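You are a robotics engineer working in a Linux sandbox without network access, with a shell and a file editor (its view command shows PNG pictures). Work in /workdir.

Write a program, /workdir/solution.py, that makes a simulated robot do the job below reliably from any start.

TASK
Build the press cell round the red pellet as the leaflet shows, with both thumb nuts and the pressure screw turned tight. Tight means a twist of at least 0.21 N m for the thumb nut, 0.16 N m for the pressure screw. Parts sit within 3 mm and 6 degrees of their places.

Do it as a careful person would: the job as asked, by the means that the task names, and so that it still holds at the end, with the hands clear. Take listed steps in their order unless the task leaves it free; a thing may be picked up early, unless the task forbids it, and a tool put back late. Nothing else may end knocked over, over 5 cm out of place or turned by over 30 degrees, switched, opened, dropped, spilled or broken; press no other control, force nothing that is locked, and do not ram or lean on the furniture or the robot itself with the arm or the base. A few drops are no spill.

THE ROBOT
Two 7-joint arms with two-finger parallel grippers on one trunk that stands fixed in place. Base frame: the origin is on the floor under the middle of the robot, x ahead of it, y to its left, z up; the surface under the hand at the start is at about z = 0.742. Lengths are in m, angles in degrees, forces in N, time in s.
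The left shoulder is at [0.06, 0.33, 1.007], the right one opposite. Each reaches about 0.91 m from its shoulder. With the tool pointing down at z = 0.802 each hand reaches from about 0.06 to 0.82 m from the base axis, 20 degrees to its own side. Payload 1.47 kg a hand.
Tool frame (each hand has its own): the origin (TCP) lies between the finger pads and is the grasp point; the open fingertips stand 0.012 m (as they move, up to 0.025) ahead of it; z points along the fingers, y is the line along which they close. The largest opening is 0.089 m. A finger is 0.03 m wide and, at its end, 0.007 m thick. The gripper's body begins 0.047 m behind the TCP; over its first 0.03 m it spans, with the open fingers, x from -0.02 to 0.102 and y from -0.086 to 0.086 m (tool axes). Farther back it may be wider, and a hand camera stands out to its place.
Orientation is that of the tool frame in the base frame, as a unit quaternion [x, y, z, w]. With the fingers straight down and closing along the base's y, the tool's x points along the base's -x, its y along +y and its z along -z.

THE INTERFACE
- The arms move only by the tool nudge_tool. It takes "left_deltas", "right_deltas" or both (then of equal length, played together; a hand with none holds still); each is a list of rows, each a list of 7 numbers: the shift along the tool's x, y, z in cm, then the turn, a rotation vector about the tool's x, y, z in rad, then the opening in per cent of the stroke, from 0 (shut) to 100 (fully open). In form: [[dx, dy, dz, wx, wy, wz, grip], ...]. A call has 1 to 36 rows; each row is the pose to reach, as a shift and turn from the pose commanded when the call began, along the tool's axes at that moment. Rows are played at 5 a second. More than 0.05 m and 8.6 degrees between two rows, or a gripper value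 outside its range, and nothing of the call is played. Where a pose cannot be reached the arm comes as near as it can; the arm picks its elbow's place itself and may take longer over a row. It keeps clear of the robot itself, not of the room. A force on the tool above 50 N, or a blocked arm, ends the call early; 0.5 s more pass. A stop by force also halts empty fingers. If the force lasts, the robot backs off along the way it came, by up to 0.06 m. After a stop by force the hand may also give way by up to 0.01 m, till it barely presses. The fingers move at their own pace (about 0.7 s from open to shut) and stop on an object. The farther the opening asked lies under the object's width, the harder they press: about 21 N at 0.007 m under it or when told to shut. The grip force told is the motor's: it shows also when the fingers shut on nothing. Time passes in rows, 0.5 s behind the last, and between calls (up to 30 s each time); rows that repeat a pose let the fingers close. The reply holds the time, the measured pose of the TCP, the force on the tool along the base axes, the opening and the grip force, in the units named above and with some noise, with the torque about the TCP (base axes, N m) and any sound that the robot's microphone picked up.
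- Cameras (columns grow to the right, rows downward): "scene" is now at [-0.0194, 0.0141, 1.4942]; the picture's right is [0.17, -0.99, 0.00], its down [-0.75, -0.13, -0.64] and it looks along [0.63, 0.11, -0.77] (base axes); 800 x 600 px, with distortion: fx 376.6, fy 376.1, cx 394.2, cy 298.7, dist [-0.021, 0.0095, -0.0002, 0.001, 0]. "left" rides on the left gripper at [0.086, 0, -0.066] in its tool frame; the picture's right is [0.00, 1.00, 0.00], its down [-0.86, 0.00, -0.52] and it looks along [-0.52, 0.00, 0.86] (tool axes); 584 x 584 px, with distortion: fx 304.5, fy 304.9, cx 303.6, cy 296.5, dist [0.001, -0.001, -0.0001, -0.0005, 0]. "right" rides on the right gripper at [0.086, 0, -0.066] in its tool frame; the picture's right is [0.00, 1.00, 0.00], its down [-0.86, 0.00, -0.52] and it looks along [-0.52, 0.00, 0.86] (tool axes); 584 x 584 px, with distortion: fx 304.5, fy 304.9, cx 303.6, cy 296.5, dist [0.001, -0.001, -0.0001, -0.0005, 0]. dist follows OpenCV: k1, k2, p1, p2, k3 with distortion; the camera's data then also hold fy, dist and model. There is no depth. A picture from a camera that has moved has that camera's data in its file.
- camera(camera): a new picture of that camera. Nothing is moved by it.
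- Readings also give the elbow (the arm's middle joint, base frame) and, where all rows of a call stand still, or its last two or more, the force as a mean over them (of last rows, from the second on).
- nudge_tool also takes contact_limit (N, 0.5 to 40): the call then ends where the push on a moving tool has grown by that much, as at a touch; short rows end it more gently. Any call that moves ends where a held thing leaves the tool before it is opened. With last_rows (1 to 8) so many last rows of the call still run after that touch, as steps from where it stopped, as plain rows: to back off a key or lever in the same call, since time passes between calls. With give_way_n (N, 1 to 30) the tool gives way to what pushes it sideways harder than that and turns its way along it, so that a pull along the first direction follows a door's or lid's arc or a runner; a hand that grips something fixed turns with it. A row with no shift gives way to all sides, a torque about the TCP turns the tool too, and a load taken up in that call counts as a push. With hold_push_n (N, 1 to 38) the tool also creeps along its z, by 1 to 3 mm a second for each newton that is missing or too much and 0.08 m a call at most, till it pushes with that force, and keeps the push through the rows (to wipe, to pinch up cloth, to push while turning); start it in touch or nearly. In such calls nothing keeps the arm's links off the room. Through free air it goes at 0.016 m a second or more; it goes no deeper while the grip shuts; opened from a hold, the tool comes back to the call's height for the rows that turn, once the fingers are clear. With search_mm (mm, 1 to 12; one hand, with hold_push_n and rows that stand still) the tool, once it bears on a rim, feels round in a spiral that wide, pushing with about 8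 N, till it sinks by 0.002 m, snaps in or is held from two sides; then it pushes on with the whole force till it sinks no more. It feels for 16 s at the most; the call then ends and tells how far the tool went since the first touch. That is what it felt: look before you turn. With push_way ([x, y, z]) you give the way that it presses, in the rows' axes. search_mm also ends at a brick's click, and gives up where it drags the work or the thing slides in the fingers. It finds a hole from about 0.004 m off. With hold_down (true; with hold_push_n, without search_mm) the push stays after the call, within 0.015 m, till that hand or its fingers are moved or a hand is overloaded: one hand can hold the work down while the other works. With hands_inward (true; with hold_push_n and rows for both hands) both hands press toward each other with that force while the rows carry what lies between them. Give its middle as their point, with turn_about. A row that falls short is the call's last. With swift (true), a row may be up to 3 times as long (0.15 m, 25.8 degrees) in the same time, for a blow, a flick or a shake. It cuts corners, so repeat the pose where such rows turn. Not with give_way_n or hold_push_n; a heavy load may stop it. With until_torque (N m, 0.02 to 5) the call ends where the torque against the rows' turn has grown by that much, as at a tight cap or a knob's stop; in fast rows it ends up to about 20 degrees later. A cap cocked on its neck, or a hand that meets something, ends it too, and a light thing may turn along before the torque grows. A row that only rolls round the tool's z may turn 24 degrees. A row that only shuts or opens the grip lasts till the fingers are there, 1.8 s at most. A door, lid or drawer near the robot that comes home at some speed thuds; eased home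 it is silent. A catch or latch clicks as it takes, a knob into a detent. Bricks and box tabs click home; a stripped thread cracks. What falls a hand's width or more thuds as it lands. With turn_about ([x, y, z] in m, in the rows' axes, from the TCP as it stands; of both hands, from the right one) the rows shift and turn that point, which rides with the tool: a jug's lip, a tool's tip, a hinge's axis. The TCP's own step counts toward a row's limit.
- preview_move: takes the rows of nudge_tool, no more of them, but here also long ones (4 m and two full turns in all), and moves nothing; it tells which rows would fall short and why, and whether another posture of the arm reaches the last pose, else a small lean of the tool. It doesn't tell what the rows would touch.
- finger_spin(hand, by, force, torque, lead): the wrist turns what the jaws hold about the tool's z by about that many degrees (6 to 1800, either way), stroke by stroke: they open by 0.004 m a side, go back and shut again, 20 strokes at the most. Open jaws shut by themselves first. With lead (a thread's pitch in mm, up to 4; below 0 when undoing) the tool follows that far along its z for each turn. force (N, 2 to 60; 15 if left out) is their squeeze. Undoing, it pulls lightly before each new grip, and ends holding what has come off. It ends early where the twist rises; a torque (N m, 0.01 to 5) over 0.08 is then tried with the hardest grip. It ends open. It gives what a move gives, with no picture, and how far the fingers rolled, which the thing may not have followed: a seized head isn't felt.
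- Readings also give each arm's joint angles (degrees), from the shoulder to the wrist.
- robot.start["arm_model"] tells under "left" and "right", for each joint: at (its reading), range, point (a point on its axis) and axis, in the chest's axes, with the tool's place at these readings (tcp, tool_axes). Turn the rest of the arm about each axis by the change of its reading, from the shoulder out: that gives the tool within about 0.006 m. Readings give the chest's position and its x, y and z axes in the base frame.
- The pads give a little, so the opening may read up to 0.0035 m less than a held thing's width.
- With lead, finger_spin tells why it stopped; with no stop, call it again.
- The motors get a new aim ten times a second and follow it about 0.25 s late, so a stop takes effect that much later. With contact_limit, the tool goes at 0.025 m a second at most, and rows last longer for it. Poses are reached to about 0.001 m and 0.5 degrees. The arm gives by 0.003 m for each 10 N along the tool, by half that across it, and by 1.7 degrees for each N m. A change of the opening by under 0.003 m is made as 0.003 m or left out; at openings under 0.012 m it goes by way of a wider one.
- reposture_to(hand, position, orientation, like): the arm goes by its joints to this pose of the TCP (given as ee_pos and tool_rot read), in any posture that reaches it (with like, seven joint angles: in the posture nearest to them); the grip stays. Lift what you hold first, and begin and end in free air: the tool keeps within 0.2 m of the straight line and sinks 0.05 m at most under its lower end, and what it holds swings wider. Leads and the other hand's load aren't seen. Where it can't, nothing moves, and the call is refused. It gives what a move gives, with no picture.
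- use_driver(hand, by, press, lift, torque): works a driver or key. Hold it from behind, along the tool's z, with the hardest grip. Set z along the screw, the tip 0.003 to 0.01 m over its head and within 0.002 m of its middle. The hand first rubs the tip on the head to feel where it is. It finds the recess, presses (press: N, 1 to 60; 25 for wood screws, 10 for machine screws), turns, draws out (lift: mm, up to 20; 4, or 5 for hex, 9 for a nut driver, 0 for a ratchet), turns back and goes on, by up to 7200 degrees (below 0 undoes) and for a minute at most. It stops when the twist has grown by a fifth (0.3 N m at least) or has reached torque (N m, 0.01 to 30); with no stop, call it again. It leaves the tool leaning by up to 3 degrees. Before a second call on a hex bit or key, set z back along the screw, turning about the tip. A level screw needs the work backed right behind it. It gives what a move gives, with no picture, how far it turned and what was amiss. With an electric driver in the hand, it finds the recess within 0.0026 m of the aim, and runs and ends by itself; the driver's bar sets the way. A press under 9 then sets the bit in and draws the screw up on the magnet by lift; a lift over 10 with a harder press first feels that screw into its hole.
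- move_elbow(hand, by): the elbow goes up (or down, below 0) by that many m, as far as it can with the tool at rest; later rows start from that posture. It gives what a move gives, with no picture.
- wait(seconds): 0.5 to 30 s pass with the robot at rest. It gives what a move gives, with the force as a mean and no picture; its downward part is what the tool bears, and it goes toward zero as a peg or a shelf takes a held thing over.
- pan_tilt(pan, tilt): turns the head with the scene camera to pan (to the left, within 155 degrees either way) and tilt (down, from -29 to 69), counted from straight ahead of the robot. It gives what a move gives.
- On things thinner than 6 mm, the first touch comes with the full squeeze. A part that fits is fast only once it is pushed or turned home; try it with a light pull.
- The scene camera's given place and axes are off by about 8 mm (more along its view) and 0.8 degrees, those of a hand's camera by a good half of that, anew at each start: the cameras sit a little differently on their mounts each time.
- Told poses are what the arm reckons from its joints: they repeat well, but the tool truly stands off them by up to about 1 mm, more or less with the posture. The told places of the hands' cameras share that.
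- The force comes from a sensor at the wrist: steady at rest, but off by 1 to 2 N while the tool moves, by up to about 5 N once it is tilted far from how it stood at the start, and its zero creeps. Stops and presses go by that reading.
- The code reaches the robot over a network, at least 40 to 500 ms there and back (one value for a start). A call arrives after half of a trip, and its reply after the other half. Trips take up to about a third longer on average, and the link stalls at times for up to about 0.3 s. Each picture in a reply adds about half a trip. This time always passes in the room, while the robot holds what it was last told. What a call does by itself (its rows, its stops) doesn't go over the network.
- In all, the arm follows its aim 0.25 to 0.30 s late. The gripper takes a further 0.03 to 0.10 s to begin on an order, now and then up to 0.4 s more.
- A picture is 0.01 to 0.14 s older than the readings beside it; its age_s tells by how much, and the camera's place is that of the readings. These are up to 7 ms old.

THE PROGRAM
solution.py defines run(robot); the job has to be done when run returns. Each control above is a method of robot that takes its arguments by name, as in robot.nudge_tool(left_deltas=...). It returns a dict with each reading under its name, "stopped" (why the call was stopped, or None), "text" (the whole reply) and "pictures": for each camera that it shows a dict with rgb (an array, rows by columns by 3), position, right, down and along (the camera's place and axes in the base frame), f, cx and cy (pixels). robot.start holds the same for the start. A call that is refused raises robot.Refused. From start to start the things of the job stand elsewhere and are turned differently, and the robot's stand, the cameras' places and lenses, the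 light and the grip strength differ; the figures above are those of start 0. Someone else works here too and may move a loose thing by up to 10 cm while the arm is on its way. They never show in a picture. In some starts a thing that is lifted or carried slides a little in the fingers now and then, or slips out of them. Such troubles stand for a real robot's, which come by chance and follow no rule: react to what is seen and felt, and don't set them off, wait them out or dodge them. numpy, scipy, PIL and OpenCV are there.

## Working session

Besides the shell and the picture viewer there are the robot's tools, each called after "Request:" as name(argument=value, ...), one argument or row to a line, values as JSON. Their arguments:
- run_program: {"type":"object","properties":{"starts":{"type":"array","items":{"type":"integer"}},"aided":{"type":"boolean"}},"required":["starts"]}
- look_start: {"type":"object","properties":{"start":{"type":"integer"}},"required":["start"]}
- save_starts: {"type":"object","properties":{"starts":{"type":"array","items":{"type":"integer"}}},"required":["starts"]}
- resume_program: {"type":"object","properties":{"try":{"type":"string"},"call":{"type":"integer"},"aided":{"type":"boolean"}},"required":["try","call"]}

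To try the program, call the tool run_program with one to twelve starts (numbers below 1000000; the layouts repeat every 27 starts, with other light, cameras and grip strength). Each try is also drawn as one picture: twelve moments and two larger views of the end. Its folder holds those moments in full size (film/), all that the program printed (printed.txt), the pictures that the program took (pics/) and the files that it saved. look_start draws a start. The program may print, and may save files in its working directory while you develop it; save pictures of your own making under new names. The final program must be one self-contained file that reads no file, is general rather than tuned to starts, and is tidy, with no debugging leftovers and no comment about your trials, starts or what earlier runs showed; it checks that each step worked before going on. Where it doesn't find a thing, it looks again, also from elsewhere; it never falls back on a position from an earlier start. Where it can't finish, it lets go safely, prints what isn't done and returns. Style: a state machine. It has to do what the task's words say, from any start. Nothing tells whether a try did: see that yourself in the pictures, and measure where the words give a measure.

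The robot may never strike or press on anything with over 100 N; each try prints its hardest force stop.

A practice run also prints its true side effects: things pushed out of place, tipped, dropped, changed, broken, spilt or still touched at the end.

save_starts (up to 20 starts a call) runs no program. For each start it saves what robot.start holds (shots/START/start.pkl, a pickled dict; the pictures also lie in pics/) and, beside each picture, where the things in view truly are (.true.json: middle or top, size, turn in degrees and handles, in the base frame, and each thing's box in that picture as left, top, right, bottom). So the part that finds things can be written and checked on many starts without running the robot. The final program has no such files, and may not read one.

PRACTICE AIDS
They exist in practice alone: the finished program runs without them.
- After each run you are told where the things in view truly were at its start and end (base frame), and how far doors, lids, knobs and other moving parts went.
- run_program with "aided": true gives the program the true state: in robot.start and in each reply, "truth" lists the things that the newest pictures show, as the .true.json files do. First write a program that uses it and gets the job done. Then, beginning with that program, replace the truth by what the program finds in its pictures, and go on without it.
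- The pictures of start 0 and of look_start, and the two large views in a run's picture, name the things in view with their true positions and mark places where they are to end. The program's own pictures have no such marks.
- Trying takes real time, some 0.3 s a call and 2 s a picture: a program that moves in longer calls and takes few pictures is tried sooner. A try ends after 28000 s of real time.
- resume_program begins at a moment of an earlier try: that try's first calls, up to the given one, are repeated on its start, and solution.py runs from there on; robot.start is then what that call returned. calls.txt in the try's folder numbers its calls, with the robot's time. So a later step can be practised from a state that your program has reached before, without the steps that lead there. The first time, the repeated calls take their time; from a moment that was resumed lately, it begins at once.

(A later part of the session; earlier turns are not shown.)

```bash
cd /workdir; cat dev/p2_parts.py
```

```text
# ------------------------------------------------------------------- the parts

# Colours as (log R/G, log B/G, log G) against the bench mat, each with its tolerance.
WHITE = [((0.29, 0.13, 0.60), (0.14, 0.14, 0.35))]
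STEEL = [((0.29, 0.13, 0.25), (0.14, 0.14, 0.75))]
BLACK = [((0.29, 0.13, -0.80), (0.20, 0.20, 0.55))]
BEIGE = [((0.42, -0.15, 0.18), (0.17, 0.17, 0.45))]
BRASS = [((0.50, -0.60, 0.10), (0.22, 0.40, 0.70)), ((0.30, -0.05, 0.75), (0.14, 0.30, 0.30))]
BLUE = [((-0.08, 0.60, -0.42), (0.30, 0.25, 0.65))]
RED = [((1.10, -0.15, -0.70), (0.45, 0.35, 0.65))]


@dataclass(eq=False)
class Kind:
    name: str
    shape: Shape
    tints: list
    face: tuple  # inner radius, radius and height of the upper face that bears the tint
    span: float  # the width that the jaws take
    grip: float  # where the fingertips go, over the underside
    rest: float = 3.7  # the underside's height over the bench, as it lies ready
    merit: float = 0.25  # how well a picture must match to show it

    def __post_init__(self):
        self.face = np.array(self.face) * MM
        self.span, self.grip, self.rest = self.span * MM, self.grip * MM, self.rest * MM
        self.height = self.shape.tubes[:, 4].max()
        self.round = self.shape.slab is None


POSTS = (-70, 70)
FRAME = Kind("frame",
             Shape([(x, 0, 7, 14.7, 105.7) for x in POSTS] + [(x, 0, 4, 105.7, 133.7) for x in POSTS],
                   [(0, 19, 14.2)] + [(x, 6.8, 105.7) for x in POSTS] + [(x, 3.5, 133.7) for x in POSTS],
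                   slab=(90, 36, 0.7, 14.7)),
             STEEL, face=(0, 0, 14.7), span=14.5, grip=70, rest=0)
LOWER_INSULATOR = Kind("white insulator",
                       Shape([(0, 0, 18, 0, 7), (0, 13.5, 18, 7, 12.6)],
                             [(0, 18, 12.6), (0, 13.5, 12.1)], [(0, 18, 0.2)]),
                       WHITE, face=(13.5, 18, 12.6), span=36, grip=5.5)
ANVIL = Kind("steel anvil",
             Shape([(0, 0, 12.9, 0, 10.3), (0, 0, 6.3, 10.3, 26.2)],
                   [(0, 5.6, 26.1), (0, 12.7, 10.1)], [(0, 12.9, 0), (0, 6.4, 11.1)]),
             STEEL, face=(0, 12.7, 10.5), span=12.7, grip=13.5, merit=0.1)
SLEEVE = Kind("beige sleeve",
              Shape([(0, 7, 17, 0, 3.2), (0, 7, 12.3, 3.2, 32.6)],
                    [(0, 12.3, 32.3), (0, 6.7, 31.8)], [(0, 17, 3.2), (0, 17, 0)]),
              BEIGE, face=(7, 12, 32.6), span=24, grip=14)
JACKET = Kind("blue jacket",
              Shape([(0, 13, 18.9, 0, 22.8)], [(0, 18.9, 22.8), (0, 13, 22)], [(0, 18.8, 0)]),
              BLUE, face=(13, 18.9, 22.8), span=36.7, grip=7)
PELLET = Kind("red pellet", Shape([(0, 0, 6.4, 0, 8.6)], [(0, 6.4, 8.6)], [(0, 6.4, 0.2)]),
              RED, face=(0, 6.4, 8.6), span=12.8, grip=4)
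PLUNGER = Kind("brass plunger",
               Shape([(0, 0, 12.9, 18.3, 29.5), (0, 0, 6.3, 0, 18.3)],
                     [(0, 13, 29.2)], [(0, 13, 18.8), (0, 6.2, 0)]),
               BRASS, face=(0, 12.8, 29.2), span=26, grip=18)
UPPER_INSULATOR = Kind("black insulator",
                       Shape([(0, 0, 18, 0, 12.6)], [(0, 17.9, 12.3), (0, 8.9, 13.2)], [(0, 17.8, 0)]),
                       BLACK, face=(8.9, 17.9, 12.6), span=36, grip=4.5)
BRIDGE = Kind("blue bridge",
              Shape([(0, 5, 11, 12, 17.5)],
                    [(0, 11, 17.5), (0, 5.3, 16)] + [(x, 4.6, 11.5) for x in POSTS],
                    slab=(86, 16, 0, 11.8)),
              BLUE, face=(0, 0, 11.8), span=32, grip=2)
WASHER = Kind("washer", Shape([(0, 5, 10.7, 0, 3.6)], [(0, 10.6, 3.6), (0, 5, 3.2)]),
              STEEL, face=(5, 10.6, 3.6), span=21.4, grip=-2.5, rest=10.7, merit=0.15)
NUT = Kind("thumb nut", Shape([(0, 4.6, 13.7, 5, 14.6)], [(0, 13.4, 14.6), (0, 4.6, 14.3)], [(0, 13.7, 5)]),
           BRASS, face=(4.6, 13.4, 14.6), span=27.2, grip=5)
SCREW = Kind("pressure screw",
             Shape([(0, 0, 16.6, 36, 49.6), (0, 0, 4.8, 0, 36)], [(0, 16.8, 49.2)], [(0, 16.5, 36)]),
             BLACK, face=(0, 16.5, 49.6), span=33.2, grip=36)


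# --------------------------------------------------------------- finding things

def tint(colours):
    logs = np.log(colours + 4)
    return np.stack([logs[..., 0] - logs[..., 1], logs[..., 2] - logs[..., 1], logs[..., 1]], -1)


def mat_tint(pictures):
    colours = np.vstack([picture.smooth[::4, ::4].reshape(-1, 3) for picture in pictures])
    red, green, blue = colours.T
    return tint(np.median(colours[(green > 1.15 * red) & (green > 1.03 * blue) & (green > 30)], 0))


def likeness(colours, kind, mat):
    tints = tint(colours) - mat
    return np.max([1 / (1 + (((tints - middle) / tolerance) ** 2).sum(-1) ** 2)
                   for middle, tolerance in kind.tints], 0)


def stencil(radius, pitch):
    ticks = np.arange(-int(radius / pitch) - 2, int(radius / pitch) + 3) * pitch
    return np.meshgrid(ticks, ticks)


def weighted_mean(image, weights, pattern=1.0):
    kernel = (pattern * weights / weights.sum()).astype(np.float32)
    return cv2.filter2D(image.astype(np.float32), -1, kernel, borderType=cv2.BORDER_CONSTANT)


def rim_votes(colours, radius, grain, pitch):
    """For each place in a plan view, how much of a circle round it is an edge."""
    x, y = stencil(radius, pitch)
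    rim, twice = (1 - np.abs(np.hypot(x, y) - radius) / pitch).clip(0), 2 * np.arctan2(y, x)
    dy, dx = np.gradient(colours, axis=(0, 1))
    xx, yy, xy = (dx * dx).sum(2), (dy * dy).sum(2), (dx * dy).sum(2)
    power = xx + yy + (1.5 * grain) ** 2
    return (weighted_mean((xx - yy) / power, rim, np.cos(twice))
            + weighted_mean(2 * xy / power, rim, np.sin(twice))).clip(0.001)


def slab_votes(alike, shown, kind, pitch):
    """For each place in a plan view, how well a slab of that colour fits there, and at which yaw."""
    length, width = kind.shape.slab[:2]
    x, y = stencil(np.hypot(length, width) + 0.02, pitch)
    yaws, votes = np.arange(0, 180, 3), []
    for yaw in yaws:
        cos, sin, _ = heading(yaw)
        beyond = np.maximum(np.abs(x * cos + y * sin) - length, np.abs(y * cos - x * sin) - width)
        inside, border = 1.0 * (beyond < 0), 1.0 * ((beyond > 0) & (beyond < 0.014))
        votes.append(weighted_mean(np.where(shown, alike, 0.4), inside) - weighted_mean(alike * shown, border))
    return np.max(votes, 0), yaws[np.argmax(votes, 0)]


def spot(picture, kind, mat, around, reach):
    """Where the picture shows things of this kind near a place, the likeliest first.

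    What lies in line with a known thing is left out.
    """
    pitch, margin = (1.0 * MM, 0.02) if kind.round else (2.5 * MM, 0.1)
    x, y = stencil(reach + margin, pitch)
    foot = np.stack([around[0] + x, around[1] + y, np.full(x.shape, BENCH_Z + kind.rest)], -1)
    inner, radius, face_z = kind.face
    eye, sparse = picture.camera.pos, foot[::2, ::2] + face_z * UP
    sparse = eye + (sparse - eye) * (eye[2] - BENCH_Z) / (eye[2] - sparse[..., 2:])
    shown = picture.shows(sparse.reshape(-1, 3)).reshape(sparse.shape[:2])
    shown = cv2.resize(shown.astype(np.uint8), x.shape, interpolation=cv2.INTER_NEAREST)
    alike = likeness(picture.colours(foot + face_z * UP), kind, mat)
    if kind.round:
        spans = np.hypot(*stencil(radius, pitch))
        rims = [rim_votes(picture.colours(foot + z * UP), r, picture.grain, pitch) for _, r, z in kind.shape.rims]
        votes = np.prod(rims, 0) ** (1 / len(rims)) * weighted_mean(
            alike * shown, 1.0 * ((spans > inner + pitch / 2) & (spans < radius - pitch / 2)))
        yaws, spread, reaches = 0 * x, (4, 4, 0, 0, 0, 0), (3, 2, 1.5)
    else:
        votes, yaws = slab_votes(alike, shown, kind, pitch)
        spread, reaches = (10, 10, 0, 0, 0, 6), (8, 6, 4, 2.5, 1.5)
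    found = []
    for _ in range(4):
        best = np.unravel_index(np.argmax(votes), votes.shape)
        if votes[best] < 0.15:
            break
        match = fit([picture], kind.shape, Pose.upright(foot[best], yaws[best]), spread, reaches)
        found.append((votes[best] * match.score * match.share, match.pose))
        votes[np.hypot(x - x[best], y - y[best]) < margin] = 0
    return [pose for merit, pose in sorted(found, key=lambda entry: -entry[0]) if merit > kind.merit]


def floor_near(pictures, mat, pos, radius):
    """The height of what a part stands on: the bench where the mat shows round it, else a tray."""
    ring = np.array([at_height(pos, BENCH_Z) + (radius + 0.008) * heading(angle) for angle in range(0, 360, 10)])
    hues = (tint(np.vstack([picture.colours(ring) for picture in pictures])) - mat)[:, :2]
    return BENCH_Z + TRAY_FLOOR * (np.mean(np.abs(hues).max(1) < 0.14) < 0.4)


def measure_loose(pictures, kind, mat, guess):
    """Measures a part that stands near a guessed place: on its rest, on a tray's floor or on the bench."""
    spread = (4, 4, 4, 0, 0, 0 if kind.round else 3)
    drops = {0.0, TRAY_FLOOR - kind.rest, -kind.rest}
    match = max((fit(pictures, kind.shape, Pose(guess.pos + drop * UP, guess.rot), spread, (6, 4, 2.5, 1.5))
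                 for drop in drops), key=lambda found: found.score)
    pos = match.pose.pos
    floors = floor_near(pictures, mat, pos, kind.span / 2) + np.array([0.0, kind.rest - TRAY_FLOOR])
    gaps = np.abs(floors - pos[2] - MM)
    if gaps.min() < 4 * MM:
        pos[2] = floors[np.argmin(gaps)]
    return match


def measure_seated(pictures, kind, place, rise):
    """Measures a part at its place, or caught higher up on its way there if that fits clearly better."""
    def match(height):
        guess = Pose(place.pos + height * UP, place.rot)
        return fit(pictures, kind.shape, guess, (2, 2, 3, 0, 0, 0 if kind.round else 1))

    seated = match(0.0)
    caught = max(map(match, np.arange(3.5 * MM, rise + 3.5 * MM, 3.5 * MM)), key=lambda found: found.score)
    return caught if caught.score > seated.score + 0.12 else seated


def pellet_share(pictures, mat, place):
    """How much of the pellet's face shows red at its place, down in the bore, where it has no outline."""
    _, radius, z = PELLET.face
    x, y = stencil(radius, 0.5 * MM)
    points = place.outer(np.stack([x, y, z + 0 * x], -1)[np.hypot(x, y) < radius - MM])
    colours = np.vstack([picture.colours(points)[picture.shows(points)] for picture in pictures])
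    return float(np.sum(tint(colours)[:, 0] - mat[0] > 0.85) / max(len(colours), 20))


def measure_held(picture, kind, held):
    """Measures a part in the fingers; it has left the pose that it had only if that fits clearly better."""
    def match(pose, play):
        spread = (0.3, 0.3, play, 0, 0 if kind.round else play, 0)
        return fit([picture], kind.shape, picture.tool @ pose, spread, (3, 2, 1.5))

    pads = Pose.upright([0, 0, tip_ahead(kind.span) - 4 * MM])
    changes = [Pose.upright([0, 0, down * MM]) for down in (-4, -2, 2, 3.5, 5, 6.5, 8, 10, 12)]
    if not kind.round:
        changes += [pads.moved(np.array([0, 0, 0, 0, lean, 0])) @ pads.inverse() for lean in (-12, -8, -4, 4, 8, 12)]
    same = match(held, 1.5)
    other = max((match(change @ held, 1.5) for change in changes), key=lambda found: found.score)
    return other if other.score > same.score + 0.12 else same


def lean_of(held):
    """How far a held part is turned about the line between the pads."""
    return float(np.degrees(np.arctan2(-held.rot[0, 2], -held.rot[2, 2])))
```

```bash
cd /workdir; cat dev/p3_arm.py
```

```text
# -------------------------------------------------------------------- the arms

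DOWN = np.diag([-1.0, 1.0, -1.0])
TRAVEL_Z = 0.935
LOOK_Z = 0.86
BODY_BOXES = np.array([(-22, 22, -80, 80, -150, -47), (0, 104, -18, 18, -150, -47)]) * MM
FINGERTIPS = np.array([(-15, 0, 24), (15, 0, 24), (0, 0, -20)]) * MM
TRIMS = (np.array(list(product(*[(0, -1, 1, -2, 2)] * 3, *[(0, -1, 1)] * 3)))
         * np.repeat([MM, np.radians(0.5)], 3))
STILL = Pose.upright([0, 0, 0])


class Slipped(Exception):
    """The jaws no longer hold their load."""


def lean_and_yaw(rot):
    """A tool's orientation as a yaw about the vertical, then a lean (a rotation vector)."""
    axis = np.cross(-UP, rot[:, 2])
    sine = np.linalg.norm(axis)
    lean = axis * np.degrees(np.arctan2(sine, -rot[2, 2])) / max(sine, 1e-9)
    return lean, bearing(-turn(-lean) @ rot[:, 0])


def clearance(tool, width, obstacles):
    """The least gap between a hand that points down and upright cylinders (x, y, radius, top)."""
    gap = np.inf
    for x, y, radius, top in obstacles:
        local = tool.inner([x, y, min(top, tool.pos[2] + 0.06)])
        for box in (*hand_boxes(width), *BODY_BOXES):
            if tool.pos[2] - box[5] < top + 0.003:
                gap = min(gap, np.hypot(*(local - local.clip(box[0::2], box[1::2]))[:2]) - radius)
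    return gap


class Arm:
    """One arm with its hand and camera.

    The hand's yaw is counted as a swivel from the arm's own direction, where
    the wrist has its stop; moves never turn it through there.
    """
    SPAN = 0.637
    HAND = (0.076, 0.247)  # how far the TCP lies outward of and under the wrist
    SWIVELS = np.arange(30, 331, 3)
    POSTURE = [25, 10, 0, 120, 0, 60, -90]

    def __init__(self, robot, side):
        self.robot, self.side = robot, side
        self.sign = 1 if side == "left" else -1
        self.shoulder = np.array([0.06, 0.33 * self.sign, 1.007])
        self.home = np.array([0.46, 0.33 * self.sign, 0.97])
        self.mount, self.mat, self.opening = CAMERA_MOUNT, None, STROKE
        self.load = None  # the width of what the jaws hold
        self.note(robot.start)

    def note(self, reply):
        self.reply = reply
        self.pose = Pose(np.array(self.reading("ee_pos")), Rotation.from_quat(self.reading("tool_rot")).as_matrix())
        self.width, self.twist = self.reading("grip_width"), self.reading("ft_torque")[2]
        if self.load and self.width < self.load - 3 * MM:
            self.load = None
            raise Slipped
        return reply

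    def reading(self, name):
        return self.reply[f"{self.side}_{name}"]

    @property
    def yaw(self):
        return lean_and_yaw(self.pose.rot)[1]

    def azimuth(self, pos):
        return bearing(pos - self.shoulder)

    def swivel(self, pos, yaw):
        return (yaw - self.azimuth(pos)) % 360

    def sideways(self, pos, swivel=90):
        """A yaw with the camera on the side toward the other arm."""
        return self.azimuth(pos) + self.sign * swivel

    def lean_for(self, pos):
        """The least outward lean, as a rotation vector, with which the hand reaches a place."""
        outward = heading(self.azimuth(pos))
        for degrees in range(30):
            lean = np.cross(outward, UP) * degrees
            wrist = pos + turn(lean) @ (self.HAND[1] * UP - self.HAND[0] * outward)
            if np.linalg.norm(wrist - self.shoulder) < self.SPAN:
                break
        return lean

    def stance(self, pos, yaw):
        return Pose(pos, turn(self.lean_for(pos)) @ turn(UP * yaw) @ DOWN)

    def play(self, steps, **options):
        """Plays poses given in the tool's axes; tells why they were stopped, if they were."""
        rows = [[*map(float, 100 * step.pos), *map(float, Rotation.from_matrix(step.rot).as_rotvec()),
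                 float(np.clip(100 * self.opening / STROKE, 0, 100))] for step in steps]
        return self.note(self.robot.nudge_tool(**{self.side + "_deltas": rows}, **options))["stopped"]

    def move(self, goal, stride=0.035, **options):
        """Goes straight to a pose, starting and stopping softly."""
        while True:
            ends = []
            for pose in (self.pose, goal):
                lean, yaw = lean_and_yaw(pose.rot)
                ends.append(np.r_[pose.pos, lean, self.swivel(pose.pos, yaw)])
            change = ends[1] - ends[0]
            angle = np.linalg.norm(change[3:6]) + abs(change[6]) + 150 * apart(goal.pos, self.pose.pos)
            count = int(np.ceil(1.3 * max(np.linalg.norm(change[:3]) / stride, angle / 7.5, 0.1)))
            shares = np.arange(1, count + 1) / count
            shares -= 0.3 * np.sin(2 * np.pi * shares) / (2 * np.pi)
            path = [Pose(at[:3], turn(at[3:6]) @ turn(UP * (at[6] + self.azimuth(at[:3]))) @ DOWN)
                    for at in ends[0] + shares[:36, None] * change]
            stopped = self.play([self.pose.inverse() @ pose for pose in path], **options)
            if stopped or count <= 36 or np.linalg.norm(self.pose.pos - path[-1].pos) > 0.02:
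                return stopped

    def settle(self, goal, marks=FINGERTIPS):
        """Goes to a pose, then trims it for the marks (points in the tool's axes) to stand right.

        The arm moves in whole steps along and about the base's axes, so a
        slight lean serves as the fine adjustment.  Tells whether it got there.
        """
        self.move(goal)
        for slack in (0.2 * MM, 0.45 * MM):
            levers = marks @ self.pose.rot.T
            misses = (self.pose.pos + levers - goal.outer(marks)
                      + TRIMS[:, None, :3] + np.cross(TRIMS[:, None, 3:], levers))
            skews = Rotation.from_matrix(self.pose.rot @ goal.rot.T).as_rotvec() + TRIMS[:, 3:]
            costs = (((misses * [1, 1, 0.3]) ** 2).sum(2).mean(1) + ((0.025 * skews) ** 2).sum(1)
                     + slack ** 2 * TRIMS.any(1))
            trim = TRIMS[np.argmin(costs)]
            if not trim.any():
                break
            local = trim.reshape(2, 3) @ self.pose.rot
            self.play([Pose(local[0], turn(np.degrees(local[1])))] * 2)
        return np.linalg.norm(self.pose.pos - goal.pos) < 2.5 * MM

    def shift(self, by, stride=0.035, **options):
        return self.move(Pose(self.pose.pos + by, self.pose.rot), stride, **options)

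    def rise(self, z):
        if z > self.pose.pos[2] + MM:
            self.move(self.stance(at_height(self.pose.pos, z), self.yaw))

    def travel(self, pos, yaw, over=TRAVEL_Z):
        """Goes up, across above everything on the bench, and down."""
        if apart(pos, self.pose.pos) > 0.012:
            self.rise(over)
            self.move(self.stance(at_height(pos, max(over, pos[2])), yaw))
        if np.linalg.norm(pos - self.pose.pos) > 2 * MM or abs(wrapped(yaw - self.yaw)) > 1:
            self.move(self.stance(pos, yaw))

    def feel(self, by, limit=3.0, pace=1.0 * MM):
        """Moves slowly until it touches something; tells whether it did."""
        count = int(np.clip(np.linalg.norm(by) / pace, 2, 36))
        way = self.pose.rot.T @ by
        return bool(self.play([Pose.upright(way * (i + 1) / count) for i in range(count)], contact_limit=limit))

    def jaws(self, opening):
        self.opening, self.load = min(opening, STROKE), None
        self.play([STILL] * 3)

    def take(self, span):
        """Shuts the jaws; tells whether they hold something of that width."""
        self.jaws(0)
        if abs(self.width - span) < 2.5 * MM:
            self.load = self.width
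        return self.load is not None

    def roll(self, degrees, rows):
        self.play([Pose.upright([0, 0, 0], degrees * (i + 1) / rows) for i in range(rows)])

    def spin(self, degrees, torque, pitch):
        """Runs a thread along, stroke by stroke; tells whether the twist rose to the torque, and how far it turned."""
        self.load = None
        reply = self.note(self.robot.finger_spin(hand=self.side, by=float(degrees), force=20, torque=torque,
                                                 lead=float(pitch / MM)))
        self.opening = self.width
        return "torque asked" in (reply["stopped"] or ""), abs(reply.get("fingers rolled", degrees))

    def look(self):
        shot = self.robot.camera(camera=self.side)["pictures"][self.side]
        return Picture(shot, self.pose.pos, self.width, self.mount)

    def take_posture(self):
        """Goes home in the posture from which the whole bench is reached smoothly."""
        goal = self.stance(self.home, self.sideways(self.home))
        self.note(self.robot.reposture_to(hand=self.side, position=goal.pos.tolist(), like=self.POSTURE,
                                          orientation=Rotation.from_matrix(goal.rot).as_quat().tolist()))

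    def park(self):
        aside = self.home + [-0.03, 0.09 * self.sign, 0]
        self.travel(aside, self.sideways(aside))

    def calibrate_camera(self):
        """Tells whether the fingers' outline was found."""
        pictures = []
        for opening in (STROKE, 0.05, 0.02):
            self.jaws(opening)
            pictures.append(self.look())
        self.jaws(STROKE)
        self.mount, share = calibrate(pictures)
        self.mat = mat_tint(pictures)
        return share > 0.65
```

```bash
cd /workdir; cat dev/p4_job.py
```

```text
# --------------------------------------------------------------------- the job

@dataclass(eq=False)
class Step:
    """One picture of the leaflet; heights are those of the part's underside over the bench, in mm."""
    kind: Kind
    side: str  # the tray that it comes from
    guide: Kind  # the part that it goes into or over
    entry: float  # where it first meets its guide
    stop: float  # where the hand sets it down
    seat: float  # where it ends
    x: float = 0.0  # its place along the frame
    pitch: float = 0.0
    torque: float = 0.0

    def __post_init__(self):
        for name in ("entry", "stop", "seat", "x", "pitch"):
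            setattr(self, name, getattr(self, name) * MM)
        self.inside = self.stop + min(6.5 * MM, 0.45 * (self.entry - self.stop))  # a touch under this is past the rim


LEAFLET = [Step(LOWER_INSULATOR, "left", FRAME, 15, 11.8, 12),
           Step(ANVIL, "left", LOWER_INSULATOR, 25.5, 20.8, 21),
           Step(SLEEVE, "left", ANVIL, 47.5, 32.5, 33),
           Step(JACKET, "left", SLEEVE, 66.5, 36.7, 37),
           Step(PELLET, "left", SLEEVE, 67, 63.5, 48),
           Step(PLUNGER, "left", SLEEVE, 66.5, 57.5, 58),
           Step(UPPER_INSULATOR, "left", PLUNGER, 88, 82.4, 83),
           Step(BRIDGE, "right", FRAME, 134, 105.7, 106),
           *(Step(WASHER, "right", FRAME, 134, 120.3, 118, x) for x in POSTS),
           *(Step(NUT, "right", FRAME, 134, 128.8, 121.7, x, pitch=1.25, torque=0.21) for x in POSTS),
           Step(SCREW, "right", BRIDGE, 124, 103.4, 98, pitch=1.5, torque=0.16)]
EASIEST_FIRST = [PELLET, JACKET, SLEEVE, LOWER_INSULATOR, UPPER_INSULATOR, PLUNGER, ANVIL,
                 BRIDGE, SCREW, NUT, WASHER]
LOOKOUTS = {"frame": [(0.58, 0.04), (0.50, 0.15), (0.50, -0.08), (0.62, 0.2)],
            "left": [(0.63, 0.31), (0.63, 0.18), (0.63, 0.44), (0.48, 0.3), (0.48, 0.1)],
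            "right": [(0.63, -0.18), (0.62, -0.06), (0.63, -0.32), (0.48, -0.25), (0.48, -0.05)]}
# Where a part that meets the rim of its guide is tried next: x and y in mm, yaw in degrees.
OFFSETS = [0.36 * np.sqrt(i) * heading(137.5 * i) for i in range(26)]
TWISTS = [(0, 0, 0.5), (0, 0, -0.5)]
EASY_REACH = 0.665
NEAR_POST = np.array([0.43, 0.0, 0.0])
FAR_EDGE_X = 0.77
FINGER_ROOM = 0.012
TOLERANCE = 0.003
MOST_VISITS = 8


class Failure(Exception):
    pass


class Job:
    """The state machine: each state is a method that returns the next one."""

    def __init__(self, robot):
        self.robot = robot
        self.arms = {side: Arm(robot, side) for side in ("left", "right")}
        self.side = "left"  # the arm at work
        self.todo = list(LEAFLET)
        self.frame = None
        self.fitted = []  # (step, its pose on the frame)
        self.loose = []  # (kind, pose) as last seen
        self.decoys = []  # (kind, place) of what only looks like a part
        self.leads = []  # places where the wanted part may lie
        self.part = None  # where that part lies, or lay
        self.held = None  # its pose in the tool's axes
        self.aim = None  # the point of the bench under its place, from its being carried there until it is inspected
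        self.slack = []  # threaded parts whose twist stayed too low
        self.visits = Counter()

    def run(self):
        state = self.prepare
        while state:
            self.visits[state.__name__, len(self.todo)] += 1
            try:
                if self.visits[state.__name__, len(self.todo)] > MOST_VISITS:
                    raise Failure(f"no progress in '{state.__name__}'")
                state = state()
            except Slipped:
                state = self.lost
            except (Failure, self.robot.Refused) as failure:
                state = self.give_up(failure)

    # ---- what is known

    @property
    def step(self):
        return self.todo[0]

    @property
    def arm(self):
        return self.arms[self.side]

    def cell(self):
        """The frame and the parts on it, as (shape, pose)."""
        if self.frame is None:
            return []
        return [(FRAME.shape, self.frame)] + [(step.kind.shape, self.frame @ pose) for step, pose in self.fitted]

    def posts(self):
        return [self.frame.outer([x * MM, 0, 0]) for x in POSTS]

    def obstacles(self, besides):
        things = self.cell() + [(kind.shape, pose) for kind, pose in self.loose]
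        pillars = [(*pose.outer([x, 0, 0])[:2], radius, pose.pos[2] + top)
                   for shape, pose in things for x, _, radius, _, top in shape.tubes]
        return [pillar for pillar in pillars if apart(pillar, besides) > 0.012]

    def best_yaw(self, pos, width, yaws=None):
        """The yaw that leaves the hand most room at a place and keeps its camera off the leaflet."""
        arm, obstacles = self.arm, self.obstacles(pos)

        def merit(yaw):
            tool = arm.stance(pos, yaw)
            overhang = max(0.0, tool.outer([0.104, 0, -0.047])[0] - FAR_EDGE_X)
            swivel = arm.swivel(pos, yaw)
            return (min(clearance(tool, width, obstacles), 0.03) - overhang
                    - 2e-5 * abs(wrapped(yaw - arm.sideways(pos))) - max(0.0, abs(swivel - 180) - 155))

        return max(arm.azimuth(pos) + arm.SWIVELS if yaws is None else yaws, key=merit)

    def use(self, side):
        """Leaves the bench to one arm."""
        self.side = side
        self.arms["right" if side == "left" else "left"].park()

    def use_arm_for(self, place):
        """Changes over to the other arm where the one at work would have to stretch."""
        if apart(place, self.arm.shoulder) > EASY_REACH:
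            self.use(min(self.arms, key=lambda side: apart(place, self.arms[side].shoulder)))

    def look(self):
        picture = self.arm.look()
        if self.held is not None:
            picture.covers = [(self.step.kind.shape, picture.tool @ self.held)]
        return picture

    def other_yaw(self, pos, yaw):
        swivel = self.arm.swivel(pos, yaw)
        return yaw + (60 if swivel < 90 or 180 < swivel < 270 else -60)

    def two_views(self, pos, yaw, over=TRAVEL_Z):
        """Two pictures of what lies under a place, from different sides; the hand ends at this yaw."""
        pictures = []
        for angle in (self.other_yaw(pos, yaw), yaw):
            self.arm.travel(pos, angle, over)
            pictures.append(self.look())
        return pictures

    def measure_frame(self, pictures, guess):
        """Takes the frame's place from the pictures; tells whether they show it near the guess."""
        guess = Pose(at_height(guess.pos, BENCH_Z), guess.rot)
        on_it = [(step.kind.shape, guess @ pose) for step, pose in self.fitted]
        match = fit([picture.behind(on_it) for picture in pictures], FRAME.shape, guess,
                    (4, 4, 0.5, 0, 0, 3), (8, 5, 3, 2, 1.5))
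        if match.score > 0.35:
            self.frame = match.pose
        return match.score > 0.35

    # ---- getting ready

    def prepare(self):
        for arm in self.arms.values():
            arm.take_posture()
        for arm in self.arms.values():
            for swivel in (90, 50, 130):
                arm.travel(arm.home, arm.sideways(arm.home, swivel))
                if arm.calibrate_camera():
                    break
            else:
                raise Failure(f"the {arm.side} camera does not show the fingers")
        self.use("left")
        return self.find_frame

    def find_frame(self):
        arm = self.arm
        for lookout in ([] if self.frame is None else [self.frame.pos]) + LOOKOUTS["frame"]:
            pos = at_height(lookout, 0.98)
            arm.travel(pos, arm.sideways(pos), pos[2])
            for guess in spot(self.look(), FRAME, arm.mat, pos, 0.2)[:1]:
                if self.frame is not None and abs(wrapped(guess.yaw - self.frame.yaw)) > 90:
                    guess = guess @ Pose.upright([0, 0, 0], 180)
                pos = at_height(guess.pos, self.headroom())
                if self.measure_frame(self.two_views(pos, arm.sideways(pos), pos[2]), guess):
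                    near = (all(apart(post, self.arms["right"].shoulder) < EASY_REACH for post in self.posts())
                            and apart(self.frame.pos, self.arms["left"].shoulder) < EASY_REACH)
                    if self.held is not None:
                        return self.carry if near else self.put_back
                    if self.aim is not None:
                        return self.inspect
                    return self.find_part if near else self.draw_frame
        return self.find_frame

    def draw_frame(self):
        """Slides the frame, by one post, to where both arms reach all of it."""
        arm, post = min(((arm, post) for arm in self.arms.values() for post in self.posts()),
                        key=lambda pair: pair[1][0] + 5 * max(0.0, apart(pair[1], pair[0].shoulder) - 0.69))
        self.use(arm.side)
        along = self.frame.inner(post)
        hold = at_height(post, BENCH_Z + FRAME.grip + tip_ahead(FRAME.span))
        yaw = self.best_yaw(hold, 0.05)
        arm.opening = 0.05
        arm.travel(at_height(hold, TRAVEL_Z), yaw)
        if not self.measure_frame([self.look()], self.frame):
            return self.find_frame
        hold = at_height(self.frame.outer(along), hold[2])
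        arm.settle(arm.stance(at_height(hold, 0.91), yaw))
        if not arm.feel(hold - arm.pose.pos, 5) and arm.take(FRAME.span):
            corner = np.array([min(hold[0], NEAR_POST[0]), hold[1], hold[2] + 1.5 * MM])
            for goal in (corner, at_height(NEAR_POST, corner[2])):
                arm.move(arm.stance(goal, yaw), 0.008)
            arm.shift(-1.5 * MM * UP)
        arm.jaws(0.05)
        self.frame = Pose(self.frame.pos + at_height(arm.pose.pos - hold, 0), self.frame.rot)
        arm.rise(TRAVEL_Z)
        return self.find_frame

    # ---- fetching a part

    def find_part(self):
        if not self.todo:
            return self.withdraw
        kind = self.step.kind
        self.use(self.step.side)
        wanted = Counter(step.kind for step in self.todo if step.side == self.step.side)
        last_seen = [pose.pos for other, pose in self.loose if other is kind]
        for lookout in self.leads + last_seen[:1] + LOOKOUTS[self.step.side]:
            pos = at_height(lookout, TRAVEL_Z)
            arm = self.arm
            arm.opening = STROKE
            arm.travel(pos, arm.sideways(pos, 60))
            picture = self.look().behind(self.cell())
            seen = []
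            for other in (other for other in EASIEST_FIRST if wanted[other]):
                poses = [pose for pose in spot(picture, other, arm.mat, pos, 0.17)
                         if not any(decoy is other and apart(pose.pos, at) < 0.008 for decoy, at in self.decoys)]
                for pose in poses[:wanted[other]]:
                    seen.append((other, pose))
                    picture.covers.append((other.shape, pose))
            self.loose = seen + [entry for entry in self.loose if entry[0] not in dict(seen) and entry[0] is not kind]
            found = [pose for other, pose in seen if other is kind]
            if found:
                self.part = found[0]
                self.use_arm_for(self.part.pos)
                return self.grasp
        self.decoys = []
        return self.inspect

    def grasp(self):
        arm, kind = self.arm, self.step.kind
        opening, reach = kind.span + FINGER_ROOM, kind.grip + tip_ahead(kind.span)
        yaws = None if kind.round else [self.part.yaw, self.part.yaw + 180]
        yaw = self.best_yaw(self.part.pos + reach * UP, opening, yaws)
        by_frame = any(apart(self.part.pos, post) < 0.085 for post in self.posts())
        pictures = self.two_views(at_height(self.part.pos, 0.9 if by_frame else LOOK_Z), yaw)
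        match = measure_loose([picture.behind(self.cell()) for picture in pictures], kind, arm.mat, self.part)
        if match.score < 0.25:
            self.decoys.append((kind, self.part.pos))
            return self.find_part
        if not kind.round:
            yaw += wrapped(match.pose.yaw - yaw, 180)
        self.part = Pose.upright(match.pose.pos, yaw)
        rot = arm.stance(at_height(self.part.pos, BENCH_Z + 0.085), yaw).rot
        tool = Pose(self.part.pos + reach * UP, rot)
        above = kind.height - kind.grip + 0.008
        arm.opening = opening
        if arm.settle(Pose(tool.pos + above * UP, rot)):
            if not arm.feel(-above * UP, pace=1.5 * MM):
                arm.settle(tool)
            if arm.pose.pos[2] < tool.pos[2] + 4 * MM and arm.take(kind.span):
                return self.lift
            arm.jaws(opening)
        arm.rise(LOOK_Z)
        return self.find_part

    def lift(self):
        arm, kind = self.arm, self.step.kind
        held = arm.pose.inverse() @ self.part
        self.held = Pose(held.pos * [1, 0, 1], turn([0, lean_of(held), 0]) @ DOWN)
        self.loose = [entry for entry in self.loose if apart(entry[1].pos, self.part.pos) > 0.01]
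        self.leads = [self.part.pos]
        arm.shift(0.03 * UP, 0.01)
        if self.part.pos[2] > BENCH_Z + 2 * TRAY_FLOOR and kind is WASHER:
            self.decoys.append((kind, self.part.pos))
        return self.carry

    def see_hold(self, picture):
        """Measures anew how the part sits in the fingers; tells whether it has slid."""
        match = measure_held(picture.bare(), self.step.kind, self.held)
        held = picture.tool.inverse() @ match.pose
        slid = match.score > 0.25 and (abs(held.pos[2] - self.held.pos[2]) > 1.3 * MM
                                       or abs(lean_of(held) - lean_of(self.held)) > 3)
        if slid:
            self.held = held
        return slid

    def lost(self):
        """Gets clear of a part that has slipped out, and lets it come to rest."""
        arm = self.arm
        self.held, self.leads = None, [arm.pose.pos] + self.leads
        arm.rise(TRAVEL_Z)
        arm.jaws(STROKE)
        self.robot.wait(seconds=3)
        return self.find_part if self.aim is None else self.inspect

    def put_back(self):
        """Sets the part down where it was taken from."""
        arm, kind = self.arm, self.step.kind
        tool = self.part @ self.held.inverse()
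        arm.travel(tool.pos + 0.03 * UP, self.part.yaw, self.headroom())
        arm.settle(Pose(tool.pos + 0.02 * UP, tool.rot))
        arm.feel(-0.028 * UP)
        arm.jaws(kind.span + FINGER_ROOM)
        self.held = self.aim = None
        arm.rise(TRAVEL_Z)
        return self.find_frame

    # ---- fitting it

    def headroom(self):
        """A height at which the hand, with what it holds, passes over the cell."""
        return TRAVEL_Z if self.held is None else max(TRAVEL_Z, BENCH_Z + FRAME.height + self.held.pos[2] + 0.025)

    def carry(self):
        """Takes the part over its place, and measures that place from close by."""
        arm, step, kind = self.arm, self.step, self.step.kind
        place = self.frame.outer([step.x, 0, step.stop + self.held.pos[2]])
        yaws = None if kind.round else [self.frame.yaw, self.frame.yaw + 180]
        yaw = self.best_yaw(place, kind.span + FINGER_ROOM, yaws)
        over = self.headroom()
        arm.travel(at_height(place, over), self.other_yaw(place, yaw), over)
        picture = self.look()
        self.see_hold(picture)
        if not self.measure_frame([picture], self.frame):
            return self.find_frame
        hover = max(LOOK_Z, BENCH_Z + step.entry + self.held.pos[2] + 0.035)
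        pictures = self.two_views(at_height(self.frame.outer([step.x, 0, 0]), hover), yaw, over)
        self.see_hold(pictures[-1])
        if not self.measure_frame(pictures, self.frame):
            return self.find_frame
        axis = self.frame.outer([step.x, 0, 0])
        for guide in (cover for cover in self.cell()[1:] if cover[0] is step.guide.shape):
            others = [cover for cover in self.cell()[1:] if cover[0] is not guide[0]]
            match = fit([picture.behind(others) for picture in pictures], *guide, (2, 2, 1, 0, 0, 0))
            axis = (match.pose if match.score > 0.25 else guide[1]).pos
        if not kind.round:
            yaw += wrapped(self.frame.yaw - yaw, 180)
        self.aim = Pose.upright(at_height(axis, BENCH_Z), yaw)
        return self.seat

    def height(self):
        """That of the held part's underside over the bench."""
        return (self.arm.pose @ self.held).pos[2] - BENCH_Z

    def seat(self):
        """Lowers the part by touch; where it meets a rim, lifts it and tries a little aside."""
        arm, step, kind = self.arm, self.step, self.step.kind
        first_round = self.visits["seat", len(self.todo)] % 2
        offsets = OFFSETS[:1] + ([] if kind.round else TWISTS) + OFFSETS[1:]
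        marks = [(0, 0, 0)] if kind.round else [(x * MM, 0, 0) for x in POSTS]
        for x, y, twist in offsets[:10] if first_round else offsets:
            start = Pose.upright([x * MM, y * MM, step.entry + 4 * MM], twist)
            arm.settle(self.aim @ start @ self.held.inverse(), self.held.outer(marks))
            touched = arm.feel((step.stop - 4 * MM - self.height()) * UP, 3 if kind.round else 2)
            if step.stop + 2.5 * MM < self.height() < step.entry - 5 * MM:
                touched = arm.feel((step.stop - 4 * MM - self.height()) * UP, 6)
            if touched and self.height() < step.inside:
                return self.start_thread if step.torque else self.centre
            arm.shift((step.entry + 5 * MM - self.height()) * UP, 0.006)
            if self.see_hold(self.look()) or not touched:
                return self.carry
        return self.carry if first_round else self.put_back

    def centre(self):
        """Slides a part of the stack onto the frame's axis, so that the plays of the parts do not add up."""
        arm, step = self.arm, self.step
        if step.kind.round and step.kind is not PELLET and not step.x:
            part = Pose.upright(at_height(self.frame.pos, BENCH_Z + self.height() + 0.5 * MM), self.aim.yaw)
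            if apart(part.pos, (arm.pose @ self.held).pos) > 0.4 * MM:
                arm.settle(part @ self.held.inverse(), self.held.pos[None])
        return self.release

    def knob_grip(self, yaw):
        """Where the tool stands to turn the threaded part."""
        kind = self.step.kind
        return self.arm.stance(self.part.pos + (kind.grip + tip_ahead(kind.span)) * UP, yaw)

    def start_thread(self):
        self.part = Pose.upright(at_height((self.arm.pose @ self.held).pos, BENCH_Z + self.step.stop))
        self.held = None
        return self.run_down

    def regrip(self):
        """Puts the open jaws round a threaded part that still stands too high."""
        arm = self.arm
        arm.opening = self.step.kind.span + FINGER_ROOM
        tool = self.knob_grip(arm.yaw)
        arm.settle(Pose(tool.pos + 0.02 * UP, tool.rot))
        return self.release if arm.feel(-0.02 * UP) else self.run_down

    def run_down(self):
        """Spins the part down its thread until the twist rises."""
        arm, step = self.arm, self.step
        ahead, snug = 360 * (self.part.pos[2] - BENCH_Z - step.seat) / step.pitch, False
        while ahead > -1440 and not snug:
            snug, rolled = arm.spin(np.clip(ahead + 270, 360, 1080), 1.35 * step.torque, step.pitch)
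            ahead -= max(rolled, 90)
            self.part.pos[2] = BENCH_Z + step.seat + max(ahead, 0) * step.pitch / 360
            arm.settle(self.knob_grip(arm.yaw))
        return self.tighten

    def tighten(self):
        """Turns on in small steps until the wrist, at rest, reads more than the twist asked for."""
        arm, step = self.arm, self.step
        best = 0.0
        for _ in range(5):
            arm.jaws(step.kind.span + FINGER_ROOM)
            arm.settle(self.knob_grip(arm.azimuth(self.part.pos) + 240))
            zero = arm.twist
            if not arm.take(step.kind.span):
                break
            for _ in range(10):
                arm.roll(2.5, 2)
                best = max(best, arm.twist - zero)
                if best > 1.25 * step.torque:
                    return self.release
            if best < step.torque / 2:
                return self.run_down
            arm.roll(140, 6)
        if best < step.torque:
            self.slack.append(f"the {step.kind.name} holds a twist of only {best:.2f} N m")
        return self.release

    def release(self):
        arm, step = self.arm, self.step
        self.held = None
        arm.jaws(step.kind.span + FINGER_ROOM)
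        arm.shift((step.entry - step.stop + step.kind.height - step.kind.grip + 0.005) * UP, 0.015)
        return self.inspect

    def inspect(self):
        """Looks whether the part sits at its place; if it does not, it is worked on again or searched for."""
        arm, step, kind = self.arm, self.step, self.step.kind
        pos = self.frame.outer([step.x, 0, max(LOOK_Z - BENCH_Z, step.entry + kind.height + 0.048)])
        arm.opening = 0.07
        pictures = self.two_views(pos, self.best_yaw(pos, 0.07) if self.aim is None else self.aim.yaw)
        self.aim = Pose.upright(at_height(pos, BENCH_Z), arm.yaw)
        seat = Pose.upright([step.x, 0, step.seat])
        if not self.measure_frame([picture.behind([(kind.shape, self.frame @ seat)]) for picture in pictures], self.frame):
            return self.find_frame
        place, pictures = self.frame @ seat, [picture.behind(self.cell()) for picture in pictures]
        if kind is PELLET:
            match = Match(place, pellet_share(pictures, arm.mat, place), 1.0)
        else:
            match = measure_seated(pictures, kind, place, step.entry - step.seat)
        self.part, miss = match.pose, place.inner(match.pose.pos)
        if match.score < 0.25:
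            self.aim = None
            return self.find_part
        if step.torque and miss[2] > TOLERANCE:
            return self.regrip
        self.aim = None
        if not step.torque and np.linalg.norm(miss) > TOLERANCE:
            return self.grasp
        self.fitted.append((self.todo.pop(0), self.frame.inverse() @ match.pose))
        self.leads = []
        return self.find_part

    # ---- the end

    def withdraw(self):
        for arm in self.arms.values():
            arm.park()
        for fault in self.slack:
            print("Not done:", fault)

    def give_up(self, failure):
        print("Stopped:", failure)
        print("Not done:", ", ".join(step.kind.name for step in self.todo))
        with suppress(Slipped, self.robot.Refused):
            if self.held is not None:
                self.put_back()
        with suppress(self.robot.Refused):
            self.withdraw()


def run(robot):
    Job(robot).run()
```

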